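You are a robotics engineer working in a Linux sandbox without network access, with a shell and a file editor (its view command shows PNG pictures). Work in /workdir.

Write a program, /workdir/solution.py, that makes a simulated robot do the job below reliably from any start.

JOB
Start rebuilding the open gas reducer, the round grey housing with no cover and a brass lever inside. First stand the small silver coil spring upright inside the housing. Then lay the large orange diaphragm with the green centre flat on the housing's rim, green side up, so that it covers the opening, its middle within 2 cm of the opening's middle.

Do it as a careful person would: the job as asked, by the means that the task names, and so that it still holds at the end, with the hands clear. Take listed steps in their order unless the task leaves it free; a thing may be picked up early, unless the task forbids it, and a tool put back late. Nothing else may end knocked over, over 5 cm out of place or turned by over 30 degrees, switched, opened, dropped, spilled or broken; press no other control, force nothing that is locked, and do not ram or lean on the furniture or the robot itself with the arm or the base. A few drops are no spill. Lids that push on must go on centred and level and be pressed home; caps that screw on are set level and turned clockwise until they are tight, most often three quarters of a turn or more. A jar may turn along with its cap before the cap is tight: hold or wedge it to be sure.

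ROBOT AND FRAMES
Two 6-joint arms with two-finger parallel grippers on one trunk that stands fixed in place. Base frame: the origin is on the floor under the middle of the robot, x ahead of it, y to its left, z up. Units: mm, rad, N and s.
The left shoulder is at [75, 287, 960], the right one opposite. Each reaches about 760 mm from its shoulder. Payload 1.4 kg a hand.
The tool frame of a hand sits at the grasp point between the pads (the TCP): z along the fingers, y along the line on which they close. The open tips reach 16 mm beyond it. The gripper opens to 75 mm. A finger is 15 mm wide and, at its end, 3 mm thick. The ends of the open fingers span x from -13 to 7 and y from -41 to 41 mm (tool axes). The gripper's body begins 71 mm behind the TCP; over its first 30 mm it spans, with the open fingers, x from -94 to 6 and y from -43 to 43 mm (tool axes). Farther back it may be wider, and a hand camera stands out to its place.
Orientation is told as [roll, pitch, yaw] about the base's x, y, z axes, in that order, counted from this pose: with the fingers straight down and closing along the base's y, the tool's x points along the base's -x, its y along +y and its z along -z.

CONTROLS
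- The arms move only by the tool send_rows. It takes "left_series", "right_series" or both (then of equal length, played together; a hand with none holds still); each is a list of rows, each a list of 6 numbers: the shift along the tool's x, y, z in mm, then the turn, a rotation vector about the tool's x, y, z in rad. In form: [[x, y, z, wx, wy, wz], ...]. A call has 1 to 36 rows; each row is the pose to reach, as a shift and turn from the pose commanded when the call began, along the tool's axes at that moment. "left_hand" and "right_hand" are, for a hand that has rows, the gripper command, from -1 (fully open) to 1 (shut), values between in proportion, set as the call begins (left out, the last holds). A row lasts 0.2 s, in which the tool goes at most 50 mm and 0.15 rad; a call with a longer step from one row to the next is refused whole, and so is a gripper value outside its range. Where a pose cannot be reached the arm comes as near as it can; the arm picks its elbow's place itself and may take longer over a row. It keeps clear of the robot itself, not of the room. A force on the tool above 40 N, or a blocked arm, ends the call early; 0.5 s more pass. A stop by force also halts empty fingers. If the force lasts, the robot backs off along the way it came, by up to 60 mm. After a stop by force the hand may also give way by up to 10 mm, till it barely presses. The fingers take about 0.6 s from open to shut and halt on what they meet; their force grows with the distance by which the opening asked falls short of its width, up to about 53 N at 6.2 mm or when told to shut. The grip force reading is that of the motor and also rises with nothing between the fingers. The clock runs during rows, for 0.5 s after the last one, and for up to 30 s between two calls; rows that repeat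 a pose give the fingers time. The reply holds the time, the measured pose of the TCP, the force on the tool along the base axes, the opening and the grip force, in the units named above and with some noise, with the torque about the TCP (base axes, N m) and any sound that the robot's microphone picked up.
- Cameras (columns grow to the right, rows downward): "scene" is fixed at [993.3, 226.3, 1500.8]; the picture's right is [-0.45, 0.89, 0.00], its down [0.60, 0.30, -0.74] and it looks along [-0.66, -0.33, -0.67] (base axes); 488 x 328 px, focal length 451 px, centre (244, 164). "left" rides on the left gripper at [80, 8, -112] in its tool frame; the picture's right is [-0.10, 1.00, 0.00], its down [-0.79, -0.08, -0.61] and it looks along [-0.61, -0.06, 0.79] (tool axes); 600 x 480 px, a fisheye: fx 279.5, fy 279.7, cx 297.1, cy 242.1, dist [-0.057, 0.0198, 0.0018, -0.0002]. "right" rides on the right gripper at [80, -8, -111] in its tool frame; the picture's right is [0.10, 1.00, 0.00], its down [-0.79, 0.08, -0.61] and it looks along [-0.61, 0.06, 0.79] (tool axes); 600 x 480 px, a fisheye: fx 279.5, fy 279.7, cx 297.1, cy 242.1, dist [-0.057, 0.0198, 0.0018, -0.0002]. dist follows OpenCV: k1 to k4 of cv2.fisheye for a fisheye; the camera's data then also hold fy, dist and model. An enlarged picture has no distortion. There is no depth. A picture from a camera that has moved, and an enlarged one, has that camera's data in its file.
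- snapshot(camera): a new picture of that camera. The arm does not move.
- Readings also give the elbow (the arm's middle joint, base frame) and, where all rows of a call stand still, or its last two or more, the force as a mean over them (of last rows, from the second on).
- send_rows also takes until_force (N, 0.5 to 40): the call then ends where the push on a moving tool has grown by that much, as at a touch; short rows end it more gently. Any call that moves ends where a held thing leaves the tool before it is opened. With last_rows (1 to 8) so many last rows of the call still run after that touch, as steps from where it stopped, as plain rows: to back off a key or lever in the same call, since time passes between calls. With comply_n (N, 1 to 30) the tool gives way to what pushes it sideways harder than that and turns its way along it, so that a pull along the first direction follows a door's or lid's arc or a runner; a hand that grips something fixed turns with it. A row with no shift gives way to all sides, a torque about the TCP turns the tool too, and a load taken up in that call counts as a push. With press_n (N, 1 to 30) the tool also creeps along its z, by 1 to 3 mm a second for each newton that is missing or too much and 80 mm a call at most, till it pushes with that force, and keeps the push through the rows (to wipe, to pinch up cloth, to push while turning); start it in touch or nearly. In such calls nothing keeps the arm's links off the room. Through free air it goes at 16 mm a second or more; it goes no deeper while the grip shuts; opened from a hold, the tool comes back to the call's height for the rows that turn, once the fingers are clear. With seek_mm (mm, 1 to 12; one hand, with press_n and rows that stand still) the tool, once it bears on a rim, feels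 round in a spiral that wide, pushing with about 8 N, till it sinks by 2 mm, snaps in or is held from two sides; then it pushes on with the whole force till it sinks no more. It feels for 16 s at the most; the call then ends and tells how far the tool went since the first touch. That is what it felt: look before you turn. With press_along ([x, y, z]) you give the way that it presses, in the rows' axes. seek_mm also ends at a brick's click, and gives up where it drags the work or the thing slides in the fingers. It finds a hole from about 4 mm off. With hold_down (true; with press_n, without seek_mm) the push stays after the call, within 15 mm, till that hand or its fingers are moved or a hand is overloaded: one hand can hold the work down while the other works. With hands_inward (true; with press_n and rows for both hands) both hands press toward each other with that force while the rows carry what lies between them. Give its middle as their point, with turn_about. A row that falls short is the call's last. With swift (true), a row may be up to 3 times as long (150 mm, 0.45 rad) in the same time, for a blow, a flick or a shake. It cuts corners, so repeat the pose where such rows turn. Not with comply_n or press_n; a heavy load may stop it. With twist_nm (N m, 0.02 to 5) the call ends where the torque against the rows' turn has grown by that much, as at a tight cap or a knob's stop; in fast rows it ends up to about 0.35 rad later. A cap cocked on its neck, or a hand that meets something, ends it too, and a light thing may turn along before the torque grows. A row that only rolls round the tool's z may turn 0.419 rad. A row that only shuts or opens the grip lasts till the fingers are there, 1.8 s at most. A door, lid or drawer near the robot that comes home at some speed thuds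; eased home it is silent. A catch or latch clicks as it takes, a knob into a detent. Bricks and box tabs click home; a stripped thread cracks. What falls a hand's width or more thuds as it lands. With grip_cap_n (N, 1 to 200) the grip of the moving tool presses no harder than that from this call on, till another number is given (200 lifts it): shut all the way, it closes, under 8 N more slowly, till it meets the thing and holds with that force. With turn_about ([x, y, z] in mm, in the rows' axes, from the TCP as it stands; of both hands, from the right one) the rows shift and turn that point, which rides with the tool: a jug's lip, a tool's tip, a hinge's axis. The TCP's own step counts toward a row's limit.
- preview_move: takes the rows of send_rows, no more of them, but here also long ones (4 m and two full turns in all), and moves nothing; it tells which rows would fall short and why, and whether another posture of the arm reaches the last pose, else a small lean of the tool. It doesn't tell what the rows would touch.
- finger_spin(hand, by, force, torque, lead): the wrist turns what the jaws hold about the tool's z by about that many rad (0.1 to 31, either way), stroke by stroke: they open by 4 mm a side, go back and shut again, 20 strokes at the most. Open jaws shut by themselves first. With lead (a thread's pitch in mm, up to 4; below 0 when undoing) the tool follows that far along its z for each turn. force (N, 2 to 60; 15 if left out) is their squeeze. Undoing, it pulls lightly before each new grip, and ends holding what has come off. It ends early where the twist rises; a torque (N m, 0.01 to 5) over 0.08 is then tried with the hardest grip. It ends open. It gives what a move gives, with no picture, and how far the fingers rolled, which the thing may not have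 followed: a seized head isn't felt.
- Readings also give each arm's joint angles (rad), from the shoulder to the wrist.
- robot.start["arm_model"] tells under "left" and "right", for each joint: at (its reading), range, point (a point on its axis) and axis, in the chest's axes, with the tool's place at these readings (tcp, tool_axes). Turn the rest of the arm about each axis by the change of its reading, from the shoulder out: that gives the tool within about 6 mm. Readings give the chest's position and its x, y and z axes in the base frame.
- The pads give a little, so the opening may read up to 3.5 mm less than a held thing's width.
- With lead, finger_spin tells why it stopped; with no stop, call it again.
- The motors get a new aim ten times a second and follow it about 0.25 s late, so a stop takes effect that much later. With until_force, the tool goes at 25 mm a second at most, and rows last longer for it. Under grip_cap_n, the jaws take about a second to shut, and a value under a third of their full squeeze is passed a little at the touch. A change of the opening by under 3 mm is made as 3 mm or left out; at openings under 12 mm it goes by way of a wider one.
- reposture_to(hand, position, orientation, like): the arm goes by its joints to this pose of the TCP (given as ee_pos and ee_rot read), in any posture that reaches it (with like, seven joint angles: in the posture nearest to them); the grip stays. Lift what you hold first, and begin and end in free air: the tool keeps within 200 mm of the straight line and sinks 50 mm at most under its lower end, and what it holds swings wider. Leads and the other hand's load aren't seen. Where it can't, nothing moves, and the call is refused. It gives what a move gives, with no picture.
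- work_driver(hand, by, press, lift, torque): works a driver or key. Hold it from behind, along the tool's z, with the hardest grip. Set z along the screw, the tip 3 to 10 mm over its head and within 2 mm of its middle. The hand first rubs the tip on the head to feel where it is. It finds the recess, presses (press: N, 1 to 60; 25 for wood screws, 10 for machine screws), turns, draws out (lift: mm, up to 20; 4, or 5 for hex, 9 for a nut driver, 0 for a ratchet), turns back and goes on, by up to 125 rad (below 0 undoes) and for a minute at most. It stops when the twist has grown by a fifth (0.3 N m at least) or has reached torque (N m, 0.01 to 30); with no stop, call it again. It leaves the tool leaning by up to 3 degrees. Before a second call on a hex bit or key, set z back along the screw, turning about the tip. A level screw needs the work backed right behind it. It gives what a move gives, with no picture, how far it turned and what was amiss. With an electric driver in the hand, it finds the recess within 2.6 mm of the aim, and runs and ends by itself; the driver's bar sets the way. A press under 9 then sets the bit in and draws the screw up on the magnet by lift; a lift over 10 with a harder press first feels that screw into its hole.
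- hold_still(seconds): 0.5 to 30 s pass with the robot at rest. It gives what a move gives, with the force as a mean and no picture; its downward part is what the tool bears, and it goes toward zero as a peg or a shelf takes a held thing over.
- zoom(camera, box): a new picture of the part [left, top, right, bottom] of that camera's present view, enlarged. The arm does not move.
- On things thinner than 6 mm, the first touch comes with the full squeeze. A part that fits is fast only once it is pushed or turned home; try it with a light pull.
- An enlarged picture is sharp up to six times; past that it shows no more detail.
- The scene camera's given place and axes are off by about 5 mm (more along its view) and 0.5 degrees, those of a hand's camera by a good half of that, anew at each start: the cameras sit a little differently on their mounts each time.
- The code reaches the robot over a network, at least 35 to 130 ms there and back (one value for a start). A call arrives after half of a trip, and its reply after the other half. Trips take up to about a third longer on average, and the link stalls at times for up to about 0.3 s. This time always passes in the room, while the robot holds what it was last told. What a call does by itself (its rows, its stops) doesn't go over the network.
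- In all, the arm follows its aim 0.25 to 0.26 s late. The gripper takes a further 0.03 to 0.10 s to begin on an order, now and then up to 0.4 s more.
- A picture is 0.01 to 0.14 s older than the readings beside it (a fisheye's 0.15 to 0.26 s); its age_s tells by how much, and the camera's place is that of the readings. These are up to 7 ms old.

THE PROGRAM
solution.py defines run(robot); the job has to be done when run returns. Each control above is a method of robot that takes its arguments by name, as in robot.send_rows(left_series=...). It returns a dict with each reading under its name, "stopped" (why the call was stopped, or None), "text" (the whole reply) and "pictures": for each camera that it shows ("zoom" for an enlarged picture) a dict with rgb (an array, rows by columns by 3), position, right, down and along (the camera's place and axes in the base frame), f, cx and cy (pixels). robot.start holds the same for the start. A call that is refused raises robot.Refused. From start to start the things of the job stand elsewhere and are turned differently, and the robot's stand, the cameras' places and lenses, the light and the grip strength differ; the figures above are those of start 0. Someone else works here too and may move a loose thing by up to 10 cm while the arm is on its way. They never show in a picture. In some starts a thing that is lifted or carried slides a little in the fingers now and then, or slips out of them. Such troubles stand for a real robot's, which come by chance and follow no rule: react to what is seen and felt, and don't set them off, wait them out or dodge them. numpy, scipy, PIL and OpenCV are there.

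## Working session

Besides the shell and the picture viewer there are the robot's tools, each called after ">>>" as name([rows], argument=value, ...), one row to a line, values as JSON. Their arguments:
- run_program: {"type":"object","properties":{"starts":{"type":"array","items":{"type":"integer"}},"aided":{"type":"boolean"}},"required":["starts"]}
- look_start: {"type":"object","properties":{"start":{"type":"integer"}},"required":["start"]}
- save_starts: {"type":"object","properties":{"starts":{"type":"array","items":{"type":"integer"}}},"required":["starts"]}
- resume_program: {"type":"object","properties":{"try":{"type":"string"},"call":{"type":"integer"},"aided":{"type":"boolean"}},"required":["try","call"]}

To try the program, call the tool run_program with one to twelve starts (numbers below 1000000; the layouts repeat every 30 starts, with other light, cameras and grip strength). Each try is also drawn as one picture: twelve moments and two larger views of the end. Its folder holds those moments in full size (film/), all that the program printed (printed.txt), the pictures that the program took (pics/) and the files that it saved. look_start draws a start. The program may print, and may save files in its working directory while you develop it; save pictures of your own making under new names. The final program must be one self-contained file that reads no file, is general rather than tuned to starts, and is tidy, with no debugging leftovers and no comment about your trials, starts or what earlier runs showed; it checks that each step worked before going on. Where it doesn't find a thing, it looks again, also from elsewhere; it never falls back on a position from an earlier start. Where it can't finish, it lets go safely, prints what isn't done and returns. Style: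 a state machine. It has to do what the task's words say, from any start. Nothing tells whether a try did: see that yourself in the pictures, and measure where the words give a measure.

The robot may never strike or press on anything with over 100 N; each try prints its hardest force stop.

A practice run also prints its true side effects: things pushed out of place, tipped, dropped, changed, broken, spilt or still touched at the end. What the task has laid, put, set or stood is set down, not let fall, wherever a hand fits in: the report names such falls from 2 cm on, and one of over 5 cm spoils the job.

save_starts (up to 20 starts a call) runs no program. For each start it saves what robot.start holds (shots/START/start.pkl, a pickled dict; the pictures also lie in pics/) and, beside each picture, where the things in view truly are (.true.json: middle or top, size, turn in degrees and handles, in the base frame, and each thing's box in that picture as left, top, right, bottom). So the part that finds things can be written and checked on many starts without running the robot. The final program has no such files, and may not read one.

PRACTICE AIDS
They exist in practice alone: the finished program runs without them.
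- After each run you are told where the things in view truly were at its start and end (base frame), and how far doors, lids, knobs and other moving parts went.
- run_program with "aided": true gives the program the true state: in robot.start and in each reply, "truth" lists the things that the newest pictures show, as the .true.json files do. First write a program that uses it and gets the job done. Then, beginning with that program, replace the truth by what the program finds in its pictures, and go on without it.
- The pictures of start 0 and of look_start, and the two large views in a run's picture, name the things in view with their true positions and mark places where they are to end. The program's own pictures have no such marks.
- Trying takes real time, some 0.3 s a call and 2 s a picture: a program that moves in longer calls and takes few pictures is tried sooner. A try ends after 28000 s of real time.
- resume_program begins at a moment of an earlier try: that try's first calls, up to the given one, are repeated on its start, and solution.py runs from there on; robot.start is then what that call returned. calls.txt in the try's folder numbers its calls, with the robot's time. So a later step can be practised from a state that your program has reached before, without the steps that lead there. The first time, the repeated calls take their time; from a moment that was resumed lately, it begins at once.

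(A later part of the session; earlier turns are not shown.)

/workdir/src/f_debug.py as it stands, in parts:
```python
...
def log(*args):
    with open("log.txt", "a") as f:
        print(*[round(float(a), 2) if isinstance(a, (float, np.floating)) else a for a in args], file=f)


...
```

```bash
cd /workdir; cat > v.sh <<'E'
#!/bin/sh
# v.sh run [from-pattern] : log without moves
sed 's/array//g; s/np.float64//g; s/  */ /g' runs/$1/log.txt | grep -v '^ \.' | cut -c1-${2:-150}
E
chmod +x v.sh; sed 's/array//g; s/np.float64//g' runs/011_start0/log.txt | head -32 | cut -c1-170; ./v.sh 011_start1
```

```text
STATE survey spring left
   .1 t0.8 l 1 [258.1, 91.2, 1011.3] w 75.0 f [-0.1, -0.4, 0.4] 
   .2 t3.2 l 9 [297.9, 330.1, 1010.4] w 75.0 f [-3.3, -0.4, -3.1] 
left mount [-3.31 -1.39  2.68] 0.49
   .4 t4.3 r 1 [302.8, -139.3, 1010.9] w 75.0 f [0.9, -0.1, 0.2] 
   .5 t6.3 r 7 [300.7, -330.2, 1010.0] w 75.0 f [3.6, -0.1, 2.4] 
right mount [ 1.53 -0.6  -1.9 ] 0.59
scan rim <[497.63 141.27 854.68] ax[-0.01 -0.    1.  ] q0.58> cover None
scan dia <[ 515.74 -186.72  792.43] ax[-0.02 -0.    1.  ] q0.48> <[ 522.87 -180.55  803.  ] ax[-0.02 -0.    1.  ] q0.48>
scan spring <[483.23 -40.62 810.54] ax[ 0.01 -0.01  1.  ] q0.95>
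STATE plan spring left
plan ('left', (0.3839724354387525), ([22.,  0.]), None)
STATE approach spring left
   .10 t13.6 l 15 [459.2, -22.5, 901.7] w 32.2 f [-4.3, 5.3, -1.6] 
sight 150 <[476.9  -53.21 813.44] ax[ 0.02 -0.01  1.  ] q0.91>
   -> [478.29 -53.88 808.5 ] moved [ -3.43 -12.47   0.  ] lift -5.47 [-0.21 -0.98  0.09]
move ('left', (0.3839724354387525), ([22.,  0.]), None)
   .13 t15.5 l 3 [477.4, -49.2, 909.5] w 32.2 f [-5.8, 4.6, -1.9] 
STATE close_in spring left
   .14 t17.3 l 6 [472.8, -50.2, 851.1] w 32.2 f [5.3, -5.6, -0.3] 
   .15 t18.6 l 3 [475.9, -53.0, 868.3] w 32.2 f [-2.3, 2.2, -1.0] 
   .16 t19.6 l 2 [474.9, -51.5, 863.1] w 32.2 f [5.4, -4.5, -0.2] 
sight 20 None
STATE plan spring left
plan ('left', (0.3839724354387525), ([22.,  0.]), None)
STATE approach spring left
   .18 t21.6 l 5 [454.6, -33.4, 893.6] w 32.2 f [7.3, -6.5, 0.8] 
sight 150 <[ 578.51 -107.79  790.46] ax[0.05 0.03 1.  ] q0.76>
   -> [ 583.76 -104.62  808.5 ] moved [105.47 -50.74   0.  ] lift 8.02 [-3.47 -2.17  1.31]
STATE plan spring left
plan ('right', (0.9071105670650396), ([ 40., -15.]), ([476.03,  19.45, 808.5 ]))
   .21 t24.0 l 1 [452.1, -31.0, 893.1] w 32.2 f [-1.7, 2.5, -1.7] 
STATE survey spring left
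left mount [-2.24 0.13 -2.68] 0.49
right mount [-3.95 -1.49 -0.92] 0.59
scan rim <[466.33 131.97 852.12] ax[-0.01 -0.01 1. ] q0.53> cover None
scan dia <[ 531.94 -167.36 786.97] ax[-0. -0. 1.] q0.49> <[ 532.8 -175.01 803. ] ax[-0. -0. 1.] q0.49>
scan spring <[ 429.28 -167.41 811.99] ax[0.01 0.02 1. ] q0.97>
STATE plan spring left
plan ('left', (0.5410520681182421), ([31., 0.]), None)
STATE approach spring left
sight 150 <[ 427.97 -153.09 808.69] ax[ 0.05 -0.03 1. ] q0.87>
 -> [ 432.42 -155.9 808.5 ] moved [3.78 9.79 0. ] lift -1.57 [-0.87 -3.04 0.54]
move ('left', (0.6632251157578454), ([34., 0.]), None)
STATE close_in spring left
sight 20 <[ 433.76 -156.03 803.87] ax[-0.02 -0.01 1. ] q0.94>
 -> [ 432.86 -156.75 808.5 ] moved [ 0.43 -0.85 0. ] lift 3.06 [ 0.17 -3.03 -0.14]
sight 20 <[ 432.22 -159.15 810.39] ax[-0.01 0.01 1. ] q0.90>
 -> [ 432. -158.93 808.5 ] moved [-0.85 -2.18 0. ] lift 1.23 [ 0.2 -2.44 -0.16]
STATE grasp spring left
down [ 0.23 0.49 -0.54]
sight 10 <[ 430.92 -159.53 807.95] ax[0.02 0.01 1. ] q0.76>
 -> [ 430.92 -159.53 807.95] moved [-1.08 -0.6 -0.55] lift 1.23 [ 0.2 -2.44 -0.16]
STATE carry spring left
STATE line_up spring left
rim <[470.01 133.23 849.88] ax[ 0. -0. 1.] q0.52>
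 -> [470.21 133.05 852.6 ] lift 4.08 [ 0.29 -2.78 -0.22]
rim <[470.01 132.59 852.42] ax[ 0. -0. 1.] q0.49>
 -> [470.02 132.51 852.6 ] lift 4.28 [ 0.4 -2.86 -0.29]
line up [ 0.31 -1.08 -32.01] 1.05
STATE set_down spring left
touch [ 2.69 -1.02 -2.99]
STATE let_go spring left
sight 20 <[503.04 123.93 838.55] ax[ 0.01 -0. 1. ] q0.89>
 -> [503.47 123.86 838.3 ] moved [ 4.48 -0.89 0. ] lift 3.93 [ 0.31 -3.38 -0.23]
STATE plan spring left
IN PLACE? spring [ 33.46 -8.65 -14.3 ] 0.0
plan ('right', (1.2326711201617595), ([ 10., -90.]), ([431.39, -50.01, 803. ]))
STATE approach diaphragm right
sight 150 <[ 544.03 -164.49 810.24] ax[-0.1 -0.04 0.99] q0.49>
 -> [ 534.65 -168.06 803. ] moved [-2.79 -2.37 7.79] lift -4.2 [ 6.27 -0.57 -0.78]
move ('right', (0.8499804255409198), ([22., 0.]), ([446.39, -50.01, 803. ]))
STATE close_in diaphragm right
sight 20 None
STATE plan diaphragm right
plan ('right', (0.8499804255409198), ([22., 0.]), ([446.39, -50.01, 803. ]))
STATE approach diaphragm right
sight 150 <[ 478.13 -194.82 804.55] ax[-0.16 0.07 0.98] q0.49>
 -> [ 464.35 -188.88 803. ] moved [-70.3 -20.82 0. ] lift -10.26 [0.46 7.18 1.84]
STATE plan diaphragm right
plan ('right', (0.5410520681182421), ([31., 0.]), None)
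STATE approach diaphragm right
sight 150 <[ 462.27 -186.96 810.86] ax[-0.01 -0.02 1. ] q0.55>
 -> [ 461.84 -188.37 803. ] moved [-2.51 0.51 0. ] lift -17.82 [1.16 7.73 1.36]
move ('right', (0.5410520681182421), ([31., 0.]), None)
STATE close_in diaphragm right
sight 20 <[ 460.83 -187.12 803.62] ax[0. 0. 1.] q0.55>
 -> [ 460.98 -186.99 803. ] moved [-0.86 1.38 0. ] lift -18.46 [1.09 7.55 1.41]
sight 20 <[ 461.24 -186.45 803.09] ax[-0. -0. 1.] q0.51>
 -> [ 461.23 -186.51 803. ] moved [0.25 0.48 0. ] lift -18.55 [1.15 7.59 1.37]
STATE grasp diaphragm right
down [ 0.47 -0.3 -2.69]
sight 10 <[ 461.64 -186.9 800.91] ax[0. 0. 1.] q0.45>
 -> [ 461.64 -186.9 800.91] moved [ 0.41 -0.39 -2.09] lift -18.55 [1.15 7.59 1.37]
held [12.21 0.95 11.47] [-0.56 0.04 -0.83] q 0.45 squash 0.29
STATE carry diaphragm right
STATE line_up diaphragm right
held [12.39 1.02 11.1 ] [-0.57 0.04 -0.82] q 0.35 squash 0.3
rim <[460.52 153. 862.29] ax[ 0. -0. 1.] q0.45>
 -> [460.62 152.97 852.6 ] lift -28.2 [1.25 7.52 1.29]
held [15. -0.13 11.64] [-0.56 0.04 -0.83] q 0.42 squash 0.3
rim <[460.12 154.02 853.4 ] ax[0. 0. 1.] q0.52>
 -> [460.15 154.04 852.6 ] lift -28.99 [1.27 7.45 1.28]
line up [-1.51 2.87 -5.02] 0.51
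held [14.78 -0.06 12.37] [-0.56 0.03 -0.83] q 0.42 squash 0.3
rim <[459.68 155.07 852.71] ax[-0. 0. 1.] q0.52>
 -> [459.55 155.08 852.6 ] lift -29.12 [1.12 7.59 1.4 ]
line up [-0.47 0.27 -8.2 ] 0.35
STATE set_down diaphragm right
touch [-0.33 0.73 -0.5 ]
held [14.49 -0.57 12.55] [-0.54 0.04 -0.84] q 0.41 squash 0.3
rim <[459.65 154.12 852.35] ax[ 0. -0. 1.] q0.52>
 -> [459.71 154.1 852.6 ] lift -28.86 [1.21 7.53 1.32]
seated [-0.29 -1.24 -0.09] 1.52
STATE let_go diaphragm right
STATE survey diaphragm right
scan rim <[466.21 132.57 851.34] ax[-0. -0. 1.] q0.44> cover <[466.74 147.89 844.57] ax[-0.01 -0.02 1. ] q0.50>
scan dia <[466.74 147.89 844.57] ax[-0.01 -0.02 1. ] q0.50> <[468.62 135.71 857.9 ] ax[-0.01 -0.02 1. ] q0.50>
STATE plan diaphragm right
IN PLACE? diaphragm [2.23 4.28 5.3 ] 1.29
```

```bash
cd /workdir && ls && wc -l src/*.py && cat src/a_head.py src/c_hand.py
```

```text
__pycache__
base_x.py
build.sh
dev.py
kin.py
lib.py
mont.py
pics
runs
shots
solution.py
src
src_v1
start0
t1.py
t2.py
t3.py
t4.py
t5.py
t6.py
t7.py
t8.py
tmp.py
v.sh
   59 src/a_head.py
  345 src/b_vision.py
  188 src/c_hand.py
  250 src/d_plan.py
  433 src/e_job.py
   37 src/f_debug.py
 1312 total
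"""Stand the coil spring in the open gas reducer, then lay the diaphragm on its rim.

The scene camera finds the things roughly. Each grasp and each setting-down is then steered by the
hand's own camera, which fits a model of the thing and compares it with the fingertips, and ends
by touch. Where no single arm reaches both the thing and the housing, one arm first sets the thing
down within reach of the other. Lengths are in mm, angles in rad.
"""
from contextlib import suppress
from dataclasses import dataclass, replace
from itertools import chain

import cv2
import numpy as np
from scipy import ndimage
from scipy.spatial.transform import Rotation

UP = np.array([0.0, 0.0, 1.0])
LEVEL = np.array([1.0, 1.0, 0.0])
BENCH_Z = 800.0

# The spring, about its middle.
SPRING_HALF = 8.5
COIL_RADIUS = 7.9
COIL_TURNS = (0.0, 0.7, 3.5, 4.2)
COIL_HEIGHTS = (-7.85, -7.35, 7.35, 7.85)

# The diaphragm, about the middle of its orange face.
DISC_RADIUS = 69.0
DISC_CIRCLES = ((65.9, 0.0), (70.0, -2.0), (43.8, 2.5))
DISC_THICKNESS = 3.0
PLATE_HEIGHT = 4.5
STUD_TOP = 14.0

# The housing, about the middle of its rim, with x along the lever.
RIM_Z = BENCH_Z + 52.6
RIM_CREST = 2.3
FLOOR_DEPTH = 25.2
SEAT_DEPTH = 22.8
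LEVER_DEPTH = 13.5
RIM_RADIUS = 72.2
BORE_RADIUS = 58.1
RIM_CIRCLES = ((RIM_RADIUS, -0.2), (69.2, RIM_CREST), (66.3, -0.2), (BORE_RADIUS, -6.2))
INNER_CIRCLES = ((66.4, -6.4), (BORE_RADIUS, -FLOOR_DEPTH))
OUTER_CIRCLES = ((72.5, -28.3), (72.5, -49.0))
HOUSING_RODS = (  # The lever, its posts, the ports and the lugs, as (end, end, radius).
    ((-8, 0, -14), (33, 0, -14), 7), ((-8, 0, -22), (33, 0, -22), 7), ((15, -7, -16), (15, 7, -16), 7),
    ((0, 70, -33), (0, 90, -33), 11), ((-70, 0, -20), (-97, 0, -20), 10), ((0, -70, -24), (0, -100, -24), 14),
    *(((x, y, -50), (x, y, -8), 9) for x in (-55, 55) for y in (-55, 55)))

# The arms, and the gripper in its tool frame.
ARM_BASES = {"left": np.array([60.0, 300.0, 960.0]), "right": np.array([60.0, -300.0, 960.0])}
MAX_STRETCH = 497.0
FINGERS_DOWN = np.diag([-1.0, 1.0, -1.0])
FULL_OPENING = 75.0
TIP_CORNERS = np.array([[6.0, 0.0, 15.7], [-5.5, 0.0, 15.2]])
FINGER_EDGES = (  # As (end, end), with y counted from the pad.
    ((6, 0, 14.8), (6, 1.8, -25.2)), ((6, 1.55, 14.8), (6, 2.85, -25.2)), ((6, 0, 15.8), (6, 2.5, 15.8)),
    ((6, 3.05, 14.8), (6, 7.3, -10.2)), ((6, 7.3, -10.2), (6, 11.4, -21.2)),
    ((6, 0, 14.8), (-5.5, 0.05, 15.1)), ((-5.5, 0.05, 15.1), (-35.5, 1.6, -15.2)))


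class Interrupted(Exception):
    """A step did not work: the hand met something, lost what it held, or saw something amiss."""


def finger_edges(opening, count):
    edges = np.array([np.linspace(a, b, count) for a, b in FINGER_EDGES]) + [0, opening / 2, 0]
    return np.concatenate([edges, edges * [1, -1, 1]])


def hand_outline(opening):
    """Points on the fingers, the gripper's body and the camera, in the tool frame."""
    backs = [np.linspace(a, b, 5) + [0, opening / 2, 0] for a, b in (
        ((6, 11, -21), (6, 26, -55)), ((-5.5, 3, 15), (-35, 11, -15)), ((-35, 11, -15), (-75, 20, -55)))]
    fingers = np.concatenate(backs)
    body = grid(np.linspace(-94, 6, 4), np.linspace(-43, 43, 4), -71)
    camera = grid((70, 95), (-20, 0, 20), -100)
    return np.concatenate([finger_edges(opening, 4).reshape(-1, 3), fingers, fingers * [1, -1, 1], body, camera])


class Hand:
    """One arm with its gripper and camera.

    `position` and `axes` are the readings as corrected by what the camera has seen of things that
    stand level at a known height. `aim` and `aim_axes` are the uncorrected pose last commanded.
    """

    def __init__(self, robot, side):
        self.robot, self.side, self.base = robot, side, ARM_BASES[side]
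        self.skew, self.lift = np.eye(3), np.zeros(3)
        self.read(robot.start)
        self.aim, self.aim_axes = self.read_position, self.read_axes
        self.lens = robot.start["pictures"][side]
        view = View(self.lens)
        self.mount = (view.position - self.read_position) @ self.read_axes
        self.mount_axes = view.axes @ self.read_axes
        self.mount_known = False
        self.max_stretch = MAX_STRETCH

    def read(self, reply):
        self.read_position = np.array(reply[f"{self.side}_ee_pos"])
        self.read_axes = Rotation.from_euler("xyz", reply[f"{self.side}_ee_rot"]).as_matrix() @ FINGERS_DOWN
        self.opening = reply[f"{self.side}_width"]

    @property
    def position(self):
        return self.read_position + self.lift

    @property
    def axes(self):
        return self.read_axes @ self.skew

    @property
    def lag(self):
        return self.read_position - self.aim

    def facing(self, point, lean, swing=0.0):
        """Tool axes with the fingers leaning away from the arm's base by `lean`, turned aside by `swing`."""
        out = point - self.base
        return turn(UP * (np.arctan2(out[1], out[0]) + swing)) @ turn([0, -lean, 0]) @ FINGERS_DOWN

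    def reaches(self, position, axes):
        axes = axes @ self.skew.T
        roll_joint = position - self.lift - axes @ [43.2, 0, 166.6]
        out = unit((roll_joint - self.base) * LEVEL)
        across = np.cross(UP, out)
        wrist = roll_joint - 74 * unit(axes[:, 2] - across * (axes[:, 2] @ across))
        stretch = np.linalg.norm(wrist - self.base - 20 * out)
        return 200 < stretch < self.max_stretch and axes[:, 1] @ across > -0.3

    def send(self, poses, opening=None, rest=1, **options):
        """Command a list of uncorrected (position, axes), then rest for some rows."""
        poses = poses + poses[-1:] * rest
        if opening is not None:
            options[f"{self.side}_hand"] = float(np.clip(1 - 2 * opening / FULL_OPENING, -1, 1))
        for first in range(0, len(poses), 36):
            part = poses[first:first + 36]
            rows = [np.r_[(position - self.aim) @ self.aim_axes,
                          Rotation.from_matrix(self.aim_axes.T @ axes).as_rotvec()].tolist()
                    for position, axes in part]
            try:
                reply = self.robot.send_rows(**{f"{self.side}_series": rows}, **options)
            except self.robot.Refused as refusal:
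                raise Interrupted(f"a move was refused: {refusal}") from refusal
            self.read(reply)
            self.aim, self.aim_axes = part[-1]
            if reply["stopped"]:
                self.aim, self.aim_axes = self.read_position, self.read_axes
                raise Interrupted(reply["stopped"])
            if np.linalg.norm(self.lag) > 45:
                self.aim, self.aim_axes = self.read_position, self.read_axes
                self.max_stretch -= 8
                raise Interrupted("the arm fell short")

    def follow(self, poses, step=25.0, **options):
        """Move through corrected (position, axes) poses, in even rows."""
        position, axes = self.aim, self.aim_axes
        rows = []
        for goal, goal_axes in poses:
            shift = goal - self.lift - position
            twist = Rotation.from_matrix(axes.T @ goal_axes @ self.skew.T).as_rotvec()
            count = int(max(np.linalg.norm(shift) / step, np.linalg.norm(twist) / (0.004 * step))) + 1
            rows += [(position + shift * k / count, axes @ turn(twist * k / count)) for k in range(1, count + 1)]
            position, axes = rows[-1]
        self.send(rows, **options)

    def go(self, position, axes=None, **options):
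        self.follow([(position, self.aim_axes @ self.skew if axes is None else axes)], **options)

    def nudge(self, shift, **options):
        """Shift the commanded pose."""
        self.go(self.aim + self.lift + shift, step=10.0, **options)

    def settle(self, position, axes=None, tolerance=1.0):
        """Go to a pose, and take up what the soft joints leave over."""
        self.go(position - self.lag, axes, step=10.0)
        for _ in range(5):
            error = position - self.position
            if np.abs(error).max() < tolerance:
                break
            self.nudge(0.9 * error)

    def lower(self, position, touch, up=UP):
        """Sink straight to a place in short steps. With `touch`, go on until the hand bears on something."""
        stalled = 0
        for _ in range(40):
            error = position - self.position
            left = -error @ up
            if not touch and left < 0.8:
                return
            drop = np.clip(0.7 * left, 3.0 if touch else 1.0, 10.0)
            before = self.position
            self.nudge(np.clip(0.7 * (error + left * up), -3, 3) * (not stalled) - drop * up)
            stalled = stalled + 1 if (before - self.position) @ up < 0.3 * drop else 0
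            if stalled >= 2 and self.lag @ up > (9 if left < 5 else 18):
                return
            if left < -15:
                break
        raise Interrupted("nothing to touch where it was expected")

    def ease(self):
        """Take the pressure off what the hand bears on."""
        self.nudge(UP * max(self.lag[2] - 4, 0))

    def grip(self, opening, force=200):
        self.send([(self.aim, self.aim_axes)], opening, rest=5, grip_cap_n=force)

    def view_of(self, picture):
        view = View(picture)
        view.position, view.axes = self.position + self.axes @ self.mount, self.mount_axes @ self.axes.T
        return view

    def snapshot(self):
        return self.robot.snapshot(camera=self.side)["pictures"][self.side]

    def close_up(self, point, radius):
        return self.view_of(enlarge(self.robot, self.side, self.view_of(self.lens), point, radius))

    def calibrate(self):
        """Find where the camera sits on its mount, from the outline of the open fingers."""
        view = self.close_up(self.position, 58)
        edges = finger_edges(self.opening, 12)

        def score(field, shifts):
            points = self.position + (edges - shifts[:, None, None]) @ self.axes.T
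            return edge_support(field, view.project(points)).mean((1, 2))

        field = edge_field([np.log(view.rgb.mean(2) + 12)], 0.01)
        shift, quality = evolve(score, field, np.zeros(3), (4, 3, 4), np.geomspace(9, 0.6, 10), 400)
        log(self.side, "mount", shift, quality)
        if quality > 0.33:
            self.mount, self.mount_known = self.mount + shift, True

    def align(self, found, height, level=True):
        """Correct the readings by a thing whose middle is at this height, and that may stand level; gives it anew."""
        righting = swing_onto(found.axis, UP) if level else np.eye(3)
        middle = self.position + righting @ (found.middle - self.position)
        self.skew = self.read_axes.T @ righting @ self.axes
        self.lift = self.lift + UP * (height - middle[2])
        return replace(found, middle=middle * LEVEL + UP * height, axis=righting @ found.axis)


def enlarge(robot, camera, view, point, radius):
    """An enlarged picture that shows `radius` mm all round a point."""
    half = int(np.clip(radius * view.scale(point), 25, view.size.min() // 2))
    u, v = np.clip(view.project(point), half, view.size - half).astype(int).tolist()
    return robot.zoom(camera=camera, box=[u - half, v - half, u + half, v + half])["pictures"]["zoom"]
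```

```bash
cd /workdir && cat src/e_job.py src/f_debug.py
```

```text
class Job:
    """The state machine. Each state is a method that gives the next one, or None to end."""

    def __init__(self, robot):
        self.robot = robot
        self.hands = [Hand(robot, side) for side in ARM_BASES]
        self.hand = self.hands[0]
        self.room = Room()
        self.to_do = [SPRING, DIAPHRAGM]
        self.last_place = np.array([450.0, -80.0, BENCH_Z])
        self.move = None
        self.held = None            # The part in the tool's frame, while it is held.
        self.goal = None            # Where its middle is to be set down.
        self.seated = False         # Whether it was last let go in the housing or on it.
        self.putting_back = False
        self.moves_left, self.troubles_left, self.corrections_left = 24, 12, 0

    def run(self):
        state = self.survey
        while state is not None:
            log("STATE", state.__name__, self.part.name, self.hand.side)
            try:
                state = state()
            except Interrupted as trouble:
                print(f"Trouble in {state.__name__}: {trouble}")
                log(f"TROUBLE {trouble}")
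                self.troubles_left -= 1
                state = self.recover if self.troubles_left > 0 else None
        self.finish()

    # States

    def survey(self):
        """With the hands out of the way, find the things with the scene camera."""
        for hand in self.hands:
            self.park(hand)
            if not hand.mount_known:
                hand.calibrate()
        scene = View(self.robot.snapshot(camera="scene")["pictures"]["scene"])
        self.room.seen[self.part] = None
        self.scan(scene, lambda point, radius: View(enlarge(self.robot, "scene", scene, point, radius)), 1500, 115)
        return self.plan if self.all_found() else self.scout

    def scout(self):
        """Look for what is still missing with the hands' cameras, from several places."""
        targets = [self.last_place] + [np.array([480.0, y, BENCH_Z]) for y in (-280, -100, 80, 260)]
        for target in targets + ([self.room.rim.middle] if self.room.rim else []):
            self.use(min(self.hands, key=lambda hand: np.linalg.norm(target - hand.base)))
            out = (target - self.hand.base) * LEVEL
            lookout = self.hand.base + unit(out) * np.clip(np.linalg.norm(out) - 60, 280, 440) - 10 * UP
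            self.hand.go(lookout, self.hand.facing(lookout, 0.1), step=35.0, opening=FULL_OPENING, rest=2)
            self.scan(self.hand.view_of(self.hand.snapshot()), self.hand.close_up, 380, 70)
            if self.all_found():
                return self.plan
        print("Not all of the things are to be seen.")
        return None

    def plan(self):
        """Tick off a part that is in its place, and choose the next move."""
        if self.room.free_strip is None:
            self.room.note_free_strip()
        if self.seated and self.in_place():
            self.to_do.pop(0)
            self.seated = False
            if not self.to_do:
                return None
        self.last_place = self.found.middle
        self.moves_left -= 1
        self.move = self.room.best_move(self.hands, self.part, self.hand) if self.moves_left > 0 else None
        log("plan", self.move and (self.move.hand.side, self.move.cost, np.degrees([self.move.lean, self.move.swing]), self.move.spot))
        if self.move is None:
            print(f"No way is left to move the {self.part.name}.")
            return None
        self.use(self.move.hand)
        return self.approach

    def approach(self):
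        """Hover by the part and find it, and what stands near it, with the hand's camera."""
        hand, expected = self.hand, self.found
        position, axes = self.grasp_pose()
        height = self.hover_height()
        hover = position * LEVEL - 25 * unit((position - hand.base) * LEVEL) + height * UP
        rise = hand.position * LEVEL + max(hand.position[2], height) * UP
        hand.follow([(rise, hand.axes), (hover, axes)], step=35.0, opening=self.part.opening, rest=2)
        self.sight_neighbours()
        if not self.sight(150):
            return self.survey
        move = self.room.best_move(self.hands, self.part, hand)
        if move is None or move.hand is not hand or np.linalg.norm(self.found.middle - expected.middle) > 35:
            return self.plan
        self.move = move
        log("move", (self.move.hand.side, self.move.cost, np.degrees([self.move.lean, self.move.swing]), self.move.spot))
        position, axes = self.grasp_pose()
        hand.go(position * LEVEL + height * UP, axes)
        return self.close_in

    def close_in(self):
        """Come down over the part, looking again at each stage."""
        for gap in (38, 20):
            expected = self.found
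            position, axes = self.grasp_pose()
            self.hand.settle(position + gap * approach_line(self.part, expected), axes, 3.0)
            if not self.sight(20) or not self.unchanged(expected, 14):
                return self.plan
        return self.grasp

    def grasp(self):
        """Bring the fingers round the part, check that they are, shut them and lift."""
        hand, part, expected = self.hand, self.part, self.found
        position, _ = self.grasp_pose()
        hand.lower(position, part is DIAPHRAGM, approach_line(part, expected))
        log("down", hand.position - position)
        if self.sight(10, correct=False) and not self.unchanged(expected, 7):
            return self.plan
        self.hold(self.found)
        self.held.middle[1] = 0
        self.seated = False
        hand.grip(0, part.force)
        hand.go(hand.position + 18 * UP, step=5.0, rest=2)
        if DEBUG: hand.close_up(hand.position + hand.axes @ [0, 0, 12], 25)
        self.check_hold()
        return self.carry

    def carry(self):
        """Bring the part above its spot on the bench or above the housing, as low as is safe."""
        hand, part, move = self.hand, self.part, self.move
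        if move.spot is None:
            self.goal, axes = self.seat_pose(*self.choose_seat())
            above = self.goal * LEVEL + (RIM_Z + 20 + part.foot) * UP
        else:
            self.goal, axes = move.spot, self.levelled(move.spot_axes)
            above = self.goal + 15 * UP
        twist = Rotation.from_matrix(hand.axes.T @ axes).as_rotvec()
        body = np.concatenate([hand_outline(hand.opening), self.held.place(part.outline())])
        shape = np.concatenate([body @ (hand.axes @ turn(twist * share)).T for share in (0, 0.5, 1)])
        path = self.room.skim(hand.position, above - axes @ self.held.middle, shape, part)
        hand.follow([(point + 4 * UP, hand.axes @ turn(twist * share))
                     for point, share in zip(path, np.linspace(0, 1, len(path)))], step=18.0, rest=2)
        self.corrections_left = 3
        return self.line_up if move.spot is None else self.set_down

    def line_up(self):
        """Bring the part right above its seat, by what the camera shows of the housing."""
        self.sight_seat(27)
        seat = self.choose_seat()
        for _ in range(4):
            self.goal, axes = self.seat_pose(*seat)
            above = self.goal * LEVEL + (RIM_Z + RIM_CREST + 8 + self.part.foot) * UP
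            self.hand.settle(above - axes @ self.held.middle, axes, 1.5)
            self.sight_seat(6)
            self.goal = self.rim_middle + seat[0]
            log("line up", self.goal - self.in_hand().middle, np.degrees(self.in_hand().tilt))
            if self.lined_up(3.0, 2.5):
                break
        return self.set_down

    def set_down(self):
        """Lower the part until it bears. The diaphragm is raised again if it has come down off centre or aslant."""
        hand = self.hand
        self.check_grip()
        target = self.goal - hand.axes @ self.held.middle
        hand.lower(target, touch=True)
        log("touch", hand.position - target)
        hand.ease()
        if self.part is DIAPHRAGM and self.move.spot is None and self.corrections_left:
            self.corrections_left -= 1
            self.sight_seat(6)
            self.goal = self.rim_middle + (RIM_CREST + DISC_THICKNESS) * UP
            log("seated", self.goal - self.in_hand().middle, np.degrees(self.in_hand().tilt))
            if not self.lined_up(4.0, 4.0):
                hand.go(hand.position + 12 * UP, step=5.0, rest=2)
                return self.line_up
        return self.let_go

    def let_go(self):
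        """Open, draw back, and look at how the part stands."""
        self.check_grip()
        self.room.seen[self.part] = Found(self.goal, UP)
        self.seated = self.move.spot is None
        self.release()
        if self.seated and self.part is DIAPHRAGM:
            return self.survey
        return self.plan if self.sight(20) or self.sight(150) else self.survey

    def recover(self):
        """After a trouble: put what is still held on a free spot, let go, and start afresh."""
        hand = self.hand
        if self.held is not None:
            self.last_place = self.in_hand().middle
            if self.holds() and not self.putting_back:
                self.putting_back = True
                pose = self.room.bench_pose(hand, self.part, self.found.middle, [self.move.lean], [0.0])
                if pose is not None:
                    self.move = replace(self.move, spot=pose[0], spot_axes=pose[1])
                    hand.go(hand.position + 15 * UP, step=5.0)
                    return self.carry
        self.put_down()
        return self.survey

    def finish(self):
        """Let go safely, clear the hands, and tell what is not done."""
        with suppress(Interrupted):
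            if self.held is not None:
                self.put_down()
        for hand in self.hands:
            with suppress(Interrupted):
                self.park(hand)
        for part in self.to_do:
            print(f"Not done: the {part.name} is not in its place.")
        if not self.to_do:
            print("Done: the spring stands in the housing and the diaphragm lies on its rim.")

    # What is known

    @property
    def part(self):
        return self.to_do[0]

    @property
    def found(self):
        return self.room.seen[self.part]

    @property
    def rim_middle(self):
        return self.room.rim.middle

    def all_found(self):
        return self.room.rim is not None and all(self.room.seen[part] for part in self.to_do)

    def in_place(self):
        off, tilt = self.room.off_centre(self.found.middle), np.degrees(self.found.tilt)
        log("IN PLACE?", self.part.name, self.found.middle - self.rim_middle, tilt)
        return off < 45 and tilt < 12 if self.part is SPRING else off < 8 and tilt < 3.5

    def unchanged(self, expected, tolerance):
        """Whether the part is seen where and as it was expected."""
        turned = np.arccos(min(abs(self.found.axis @ expected.axis), 1))
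        return np.linalg.norm((self.found.middle - expected.middle) * LEVEL) < tolerance and turned < 0.35

    def lined_up(self, tolerance, degrees):
        part = self.in_hand()
        level = self.part is SPRING or part.tilt < np.radians(degrees)
        return level and np.linalg.norm((part.middle - self.goal) * LEVEL) < tolerance

    def grasp_pose(self):
        return grasp_pose(self.hand, self.part, self.found, self.move.lean, self.move.swing)

    def hover_height(self):
        return max(RIM_Z, self.found.place(self.part.outline())[:, 2].max()) + 45

    def choose_seat(self):
        """Where the part is to go, from the middle of the rim, and the hand's swing for it."""
        if self.part is SPRING:
            return self.room.spring_seat(self.hand, self.held, self.move.lean)
        return (RIM_CREST + DISC_THICKNESS) * UP, 0.0

    def seat_pose(self, offset, swing):
        goal = self.rim_middle + offset
        return goal, self.levelled(self.hand.facing(goal, self.move.lean, swing))

    def levelled(self, axes):
        """Tool axes near the given ones with which a held diaphragm is level."""
        return swing_onto(axes @ self.held.axis, UP) @ axes if self.part is DIAPHRAGM else axes

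    def hold(self, found):
        hand = self.hand
        self.held = Found((found.middle - hand.position) @ hand.axes, found.axis @ hand.axes)

    def in_hand(self):
        hand = self.hand
        return Found(hand.position + hand.axes @ self.held.middle, hand.axes @ self.held.axis)

    def holds(self):
        return self.part.widths[0] < self.hand.opening < self.part.widths[1]

    # Looking

    def scan(self, view, close_up, sight_range, tile):
        """Look over the bench in one view, enlarging where needed, for the housing and the parts to be moved."""
        room = self.room
        bench = grid(np.arange(280, 700, 3), np.arange(-480, 481, 3), BENCH_Z)
        bench = bench[np.linalg.norm(bench - view.position, axis=1) < sight_range]
        slack = (4, 10, 0.03 if view.dist is None else 0.08)
        diaphragm = find_diaphragm(view, room.places(DIAPHRAGM, bench[::5], view), (5, 15, 0.08), room.diaphragm_axes)
        rims = bench * LEVEL + RIM_Z * UP
        rims = rims[view.shows(rims, 10)]
        rough = [room.rim] if room.rim is not None and view.shows(self.rim_middle, 10) else []
        for rim in chain(rough, (find_housing(view, rims, slack, diaphragm) for _ in rims[:1])):
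            if rim is None:
                continue
            near = close_up(rim.middle, 150)
            cover = diaphragm and find_diaphragm(near, diaphragm.middle[None], (4, 8, 0.05), lambda _: [diaphragm.axis])
            rim = find_housing(near, around(rim.middle, 15, 3), (3, 5, slack[2] / 2), cover or diaphragm)
            log("scan rim", rim, "cover", cover)
            if rim is not None:
                self.note_rim(replace(near.slide(rim, RIM_Z), axis=UP))
                diaphragm = cover or diaphragm
                break
        if diaphragm is not None:
            room.seen[DIAPHRAGM] = self.grounded(DIAPHRAGM, diaphragm, view)
        log("scan dia", diaphragm, room.seen[DIAPHRAGM])
        unseen = room.places(SPRING, bench, view)
        while self.part is SPRING and self.found is None and len(unseen):
            point = unseen[np.argmin(np.linalg.norm(unseen - self.last_place, axis=1))]
            near = close_up(point, tile)
            spring = find_spring(near, unseen, (3, 4, 0.03))
            log("scan spring", spring)
            room.seen[SPRING] = spring and self.grounded(SPRING, spring, near)
            unseen = unseen[~near.shows(unseen, 25) & (np.linalg.norm(unseen - point, axis=1) > tile / 3)]

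    def grounded(self, part, found, view):
        """A part seen from afar, at the height that it must have unless it leans."""
        if part is DIAPHRAGM and found.tilt > np.radians(10):
            return found
        return view.slide(found, self.room.rest_height(part, found.middle))

    def note_rim(self, rim):
        if rim.lever is None and self.room.rim is not None:
            rim.lever = self.room.rim.lever
        if rim.lever is not None:
            self.room.rim = rim

    def sight(self, reach, correct=True):
        """Look for the part with the hand's camera, near where it is expected. Tells whether it was seen."""
        hand, room, part, expected = self.hand, self.room, self.part, self.found
        wide = reach > 40
        if wide or part is DIAPHRAGM:
            view = hand.view_of(hand.snapshot())
        else:
            view = hand.close_up(expected.middle, 20 + reach / 2)
        places = around(expected.middle, reach, 2 if part is SPRING else 5)
        places = room.places(part, places, view) if wide else places
        slack = (6, 15, 0.1) if wide else (3, 6, 0.06)
        if part is SPRING:
            found = find_spring(view, places, slack)
        else:
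            found = find_diaphragm(view, places, slack, room.diaphragm_axes if wide else lambda _: [expected.axis])
        log("sight", reach, found)
        if found is None:
            return False
        height = room.rest_height(part, found.middle)
        on_bench = room.off_centre(found.middle) > RIM_RADIUS + part.radius - 10
        if correct and (part is SPRING or on_bench) and found.tilt < np.radians(15 if part is SPRING else 11):
            found = hand.align(found, height)
        elif correct and part is SPRING and found.tilt > np.radians(75):
            found = hand.align(found, height, level=False)
        room.seen[part] = found
        log("   ->", found.middle, "moved", found.middle - expected.middle, "lift", hand.lift[2], np.degrees(Rotation.from_matrix(hand.skew).as_rotvec()))
        return True

    def sight_neighbours(self):
        """Find anew what stands so near the part that the hand might touch it."""
        hand, room = self.hand, self.room
        diaphragm, picture = room.seen[DIAPHRAGM], hand.snapshot()
        if np.linalg.norm(diaphragm.middle - self.found.middle) < 150:
            diaphragm = find_diaphragm(hand.view_of(picture), around(diaphragm.middle, 40, 5), (6, 15, 0.1),
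                                       lambda _: [diaphragm.axis]) or diaphragm
            if self.part is SPRING:
                room.seen[DIAPHRAGM] = diaphragm
        if room.off_centre(self.found.middle) < RIM_RADIUS + self.part.radius + 45:
            rim = self.find_rim(hand.view_of(picture), 27, diaphragm)
            if rim is not None and rim.quality > 0.33:
                self.note_rim(hand.align(rim, RIM_Z))

    def find_rim(self, view, reach, diaphragm):
        wide = reach > 10
        places = np.concatenate([around(self.rim_middle + rise * UP, reach, 3) for rise in (-6, 0, 6, 12)[:4 * wide] or (0,)])
        rim = find_housing(view, places, (4, 8, 0.05) if wide else (2.5, 4, 0.02), diaphragm, 4 if wide else 1)
        log("rim", rim)
        return rim

    def check_grip(self):
        if not self.holds():
            raise Interrupted(f"the {self.part.name} is not in the fingers")

    def check_hold(self, view=None):
        """Make sure that the part is still held, and see how the diaphragm hangs in the fingers."""
        hand = self.hand
        self.check_grip()
        if self.part is SPRING:
            return self.room.seen[DIAPHRAGM]
        expected = self.in_hand()
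        found = find_diaphragm(view or hand.view_of(hand.snapshot()), expected.middle[None], (4, 4, 0.12),
                               lambda _: [expected.axis], hand.axes[:, 1])
        if found is None:
            raise Interrupted("the diaphragm is not seen in the fingers")
        self.hold(found)
        log("held", self.held.middle, self.held.axis, "q", found.quality, "squash", np.linalg.norm(found.squash))
        return found

    def sight_seat(self, reach):
        """Look at the housing past the held part, and correct the hand by it."""
        view = self.hand.view_of(self.hand.snapshot())
        diaphragm = self.check_hold(view)
        rim = self.find_rim(view, reach, diaphragm) or self.find_rim(view, 45, diaphragm)
        if rim is None:
            raise Interrupted("the housing is not where it was")
        self.note_rim(self.hand.align(rim, RIM_Z))
        log("   ->", self.rim_middle, "lift", self.hand.lift[2], np.degrees(Rotation.from_matrix(self.hand.skew).as_rotvec()))

    # Moving

    def park(self, hand):
        spot = hand.base + [240, 30 * np.sign(hand.base[1]), 50]
        if np.linalg.norm(hand.position - spot) > 40:
            rise = hand.position * LEVEL + max(hand.position[2], RIM_Z + 55) * UP
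            hand.follow([(rise, hand.axes)], step=15.0, rest=0)
            hand.go(spot, hand.facing(spot, 0.1), step=40.0, opening=FULL_OPENING, rest=2)

    def use(self, hand):
        if hand is not self.hand:
            self.park(self.hand)
            self.hand = hand

    def release(self):
        hand = self.hand
        self.held, self.putting_back = None, False
        hand.grip(min(hand.opening + 12, FULL_OPENING))
        hand.go(hand.position + 48 * UP, step=8.0, rest=2)

    def put_down(self):
        """Lower what is held onto whatever is under it, and let go."""
        hand = self.hand
        if self.held is not None and self.holds():
            with suppress(Interrupted):
                hand.lower(hand.position + (BENCH_Z + self.part.foot - self.in_hand().middle[2]) * UP, touch=True)
        self.release()


def run(robot):
    Job(robot).run()


np.set_printoptions(precision=2, suppress=True, linewidth=200)


def log(*args):
    with open("log.txt", "a") as f:
        print(*[round(float(a), 2) if isinstance(a, (float, np.floating)) else a for a in args], file=f)


Found.__repr__ = lambda s: f"<{s.middle} ax{s.axis} q{s.quality:.2f}>"
DEBUG = True
_run = run


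class _Spy:
    def __init__(self, robot):
        self._robot, self._n = robot, 0

    def __getattr__(self, name):
        f = getattr(self._robot, name)
        if name not in ("send_rows", "zoom", "snapshot"):
            return f

        def call(**k):
            self._n += 1
            r = f(**k)
            if name == "send_rows":
                s = "left" if "left_series" in k else "right"
                odd = [l for l in r["text"].split("\n") if l and not l.startswith(("time", "left_", "right_", "chest", "left joints", "right joints"))]
                log(f"   .{self._n} t{r['time']}", s[0], len(k[s + "_series"]), r[s + "_ee_pos"], "w", r[s + "_width"], "f", r[s + "_force"], r["stopped"] or "", *odd)
            return r
        return call


def run(robot):
    _run(_Spy(robot))
```

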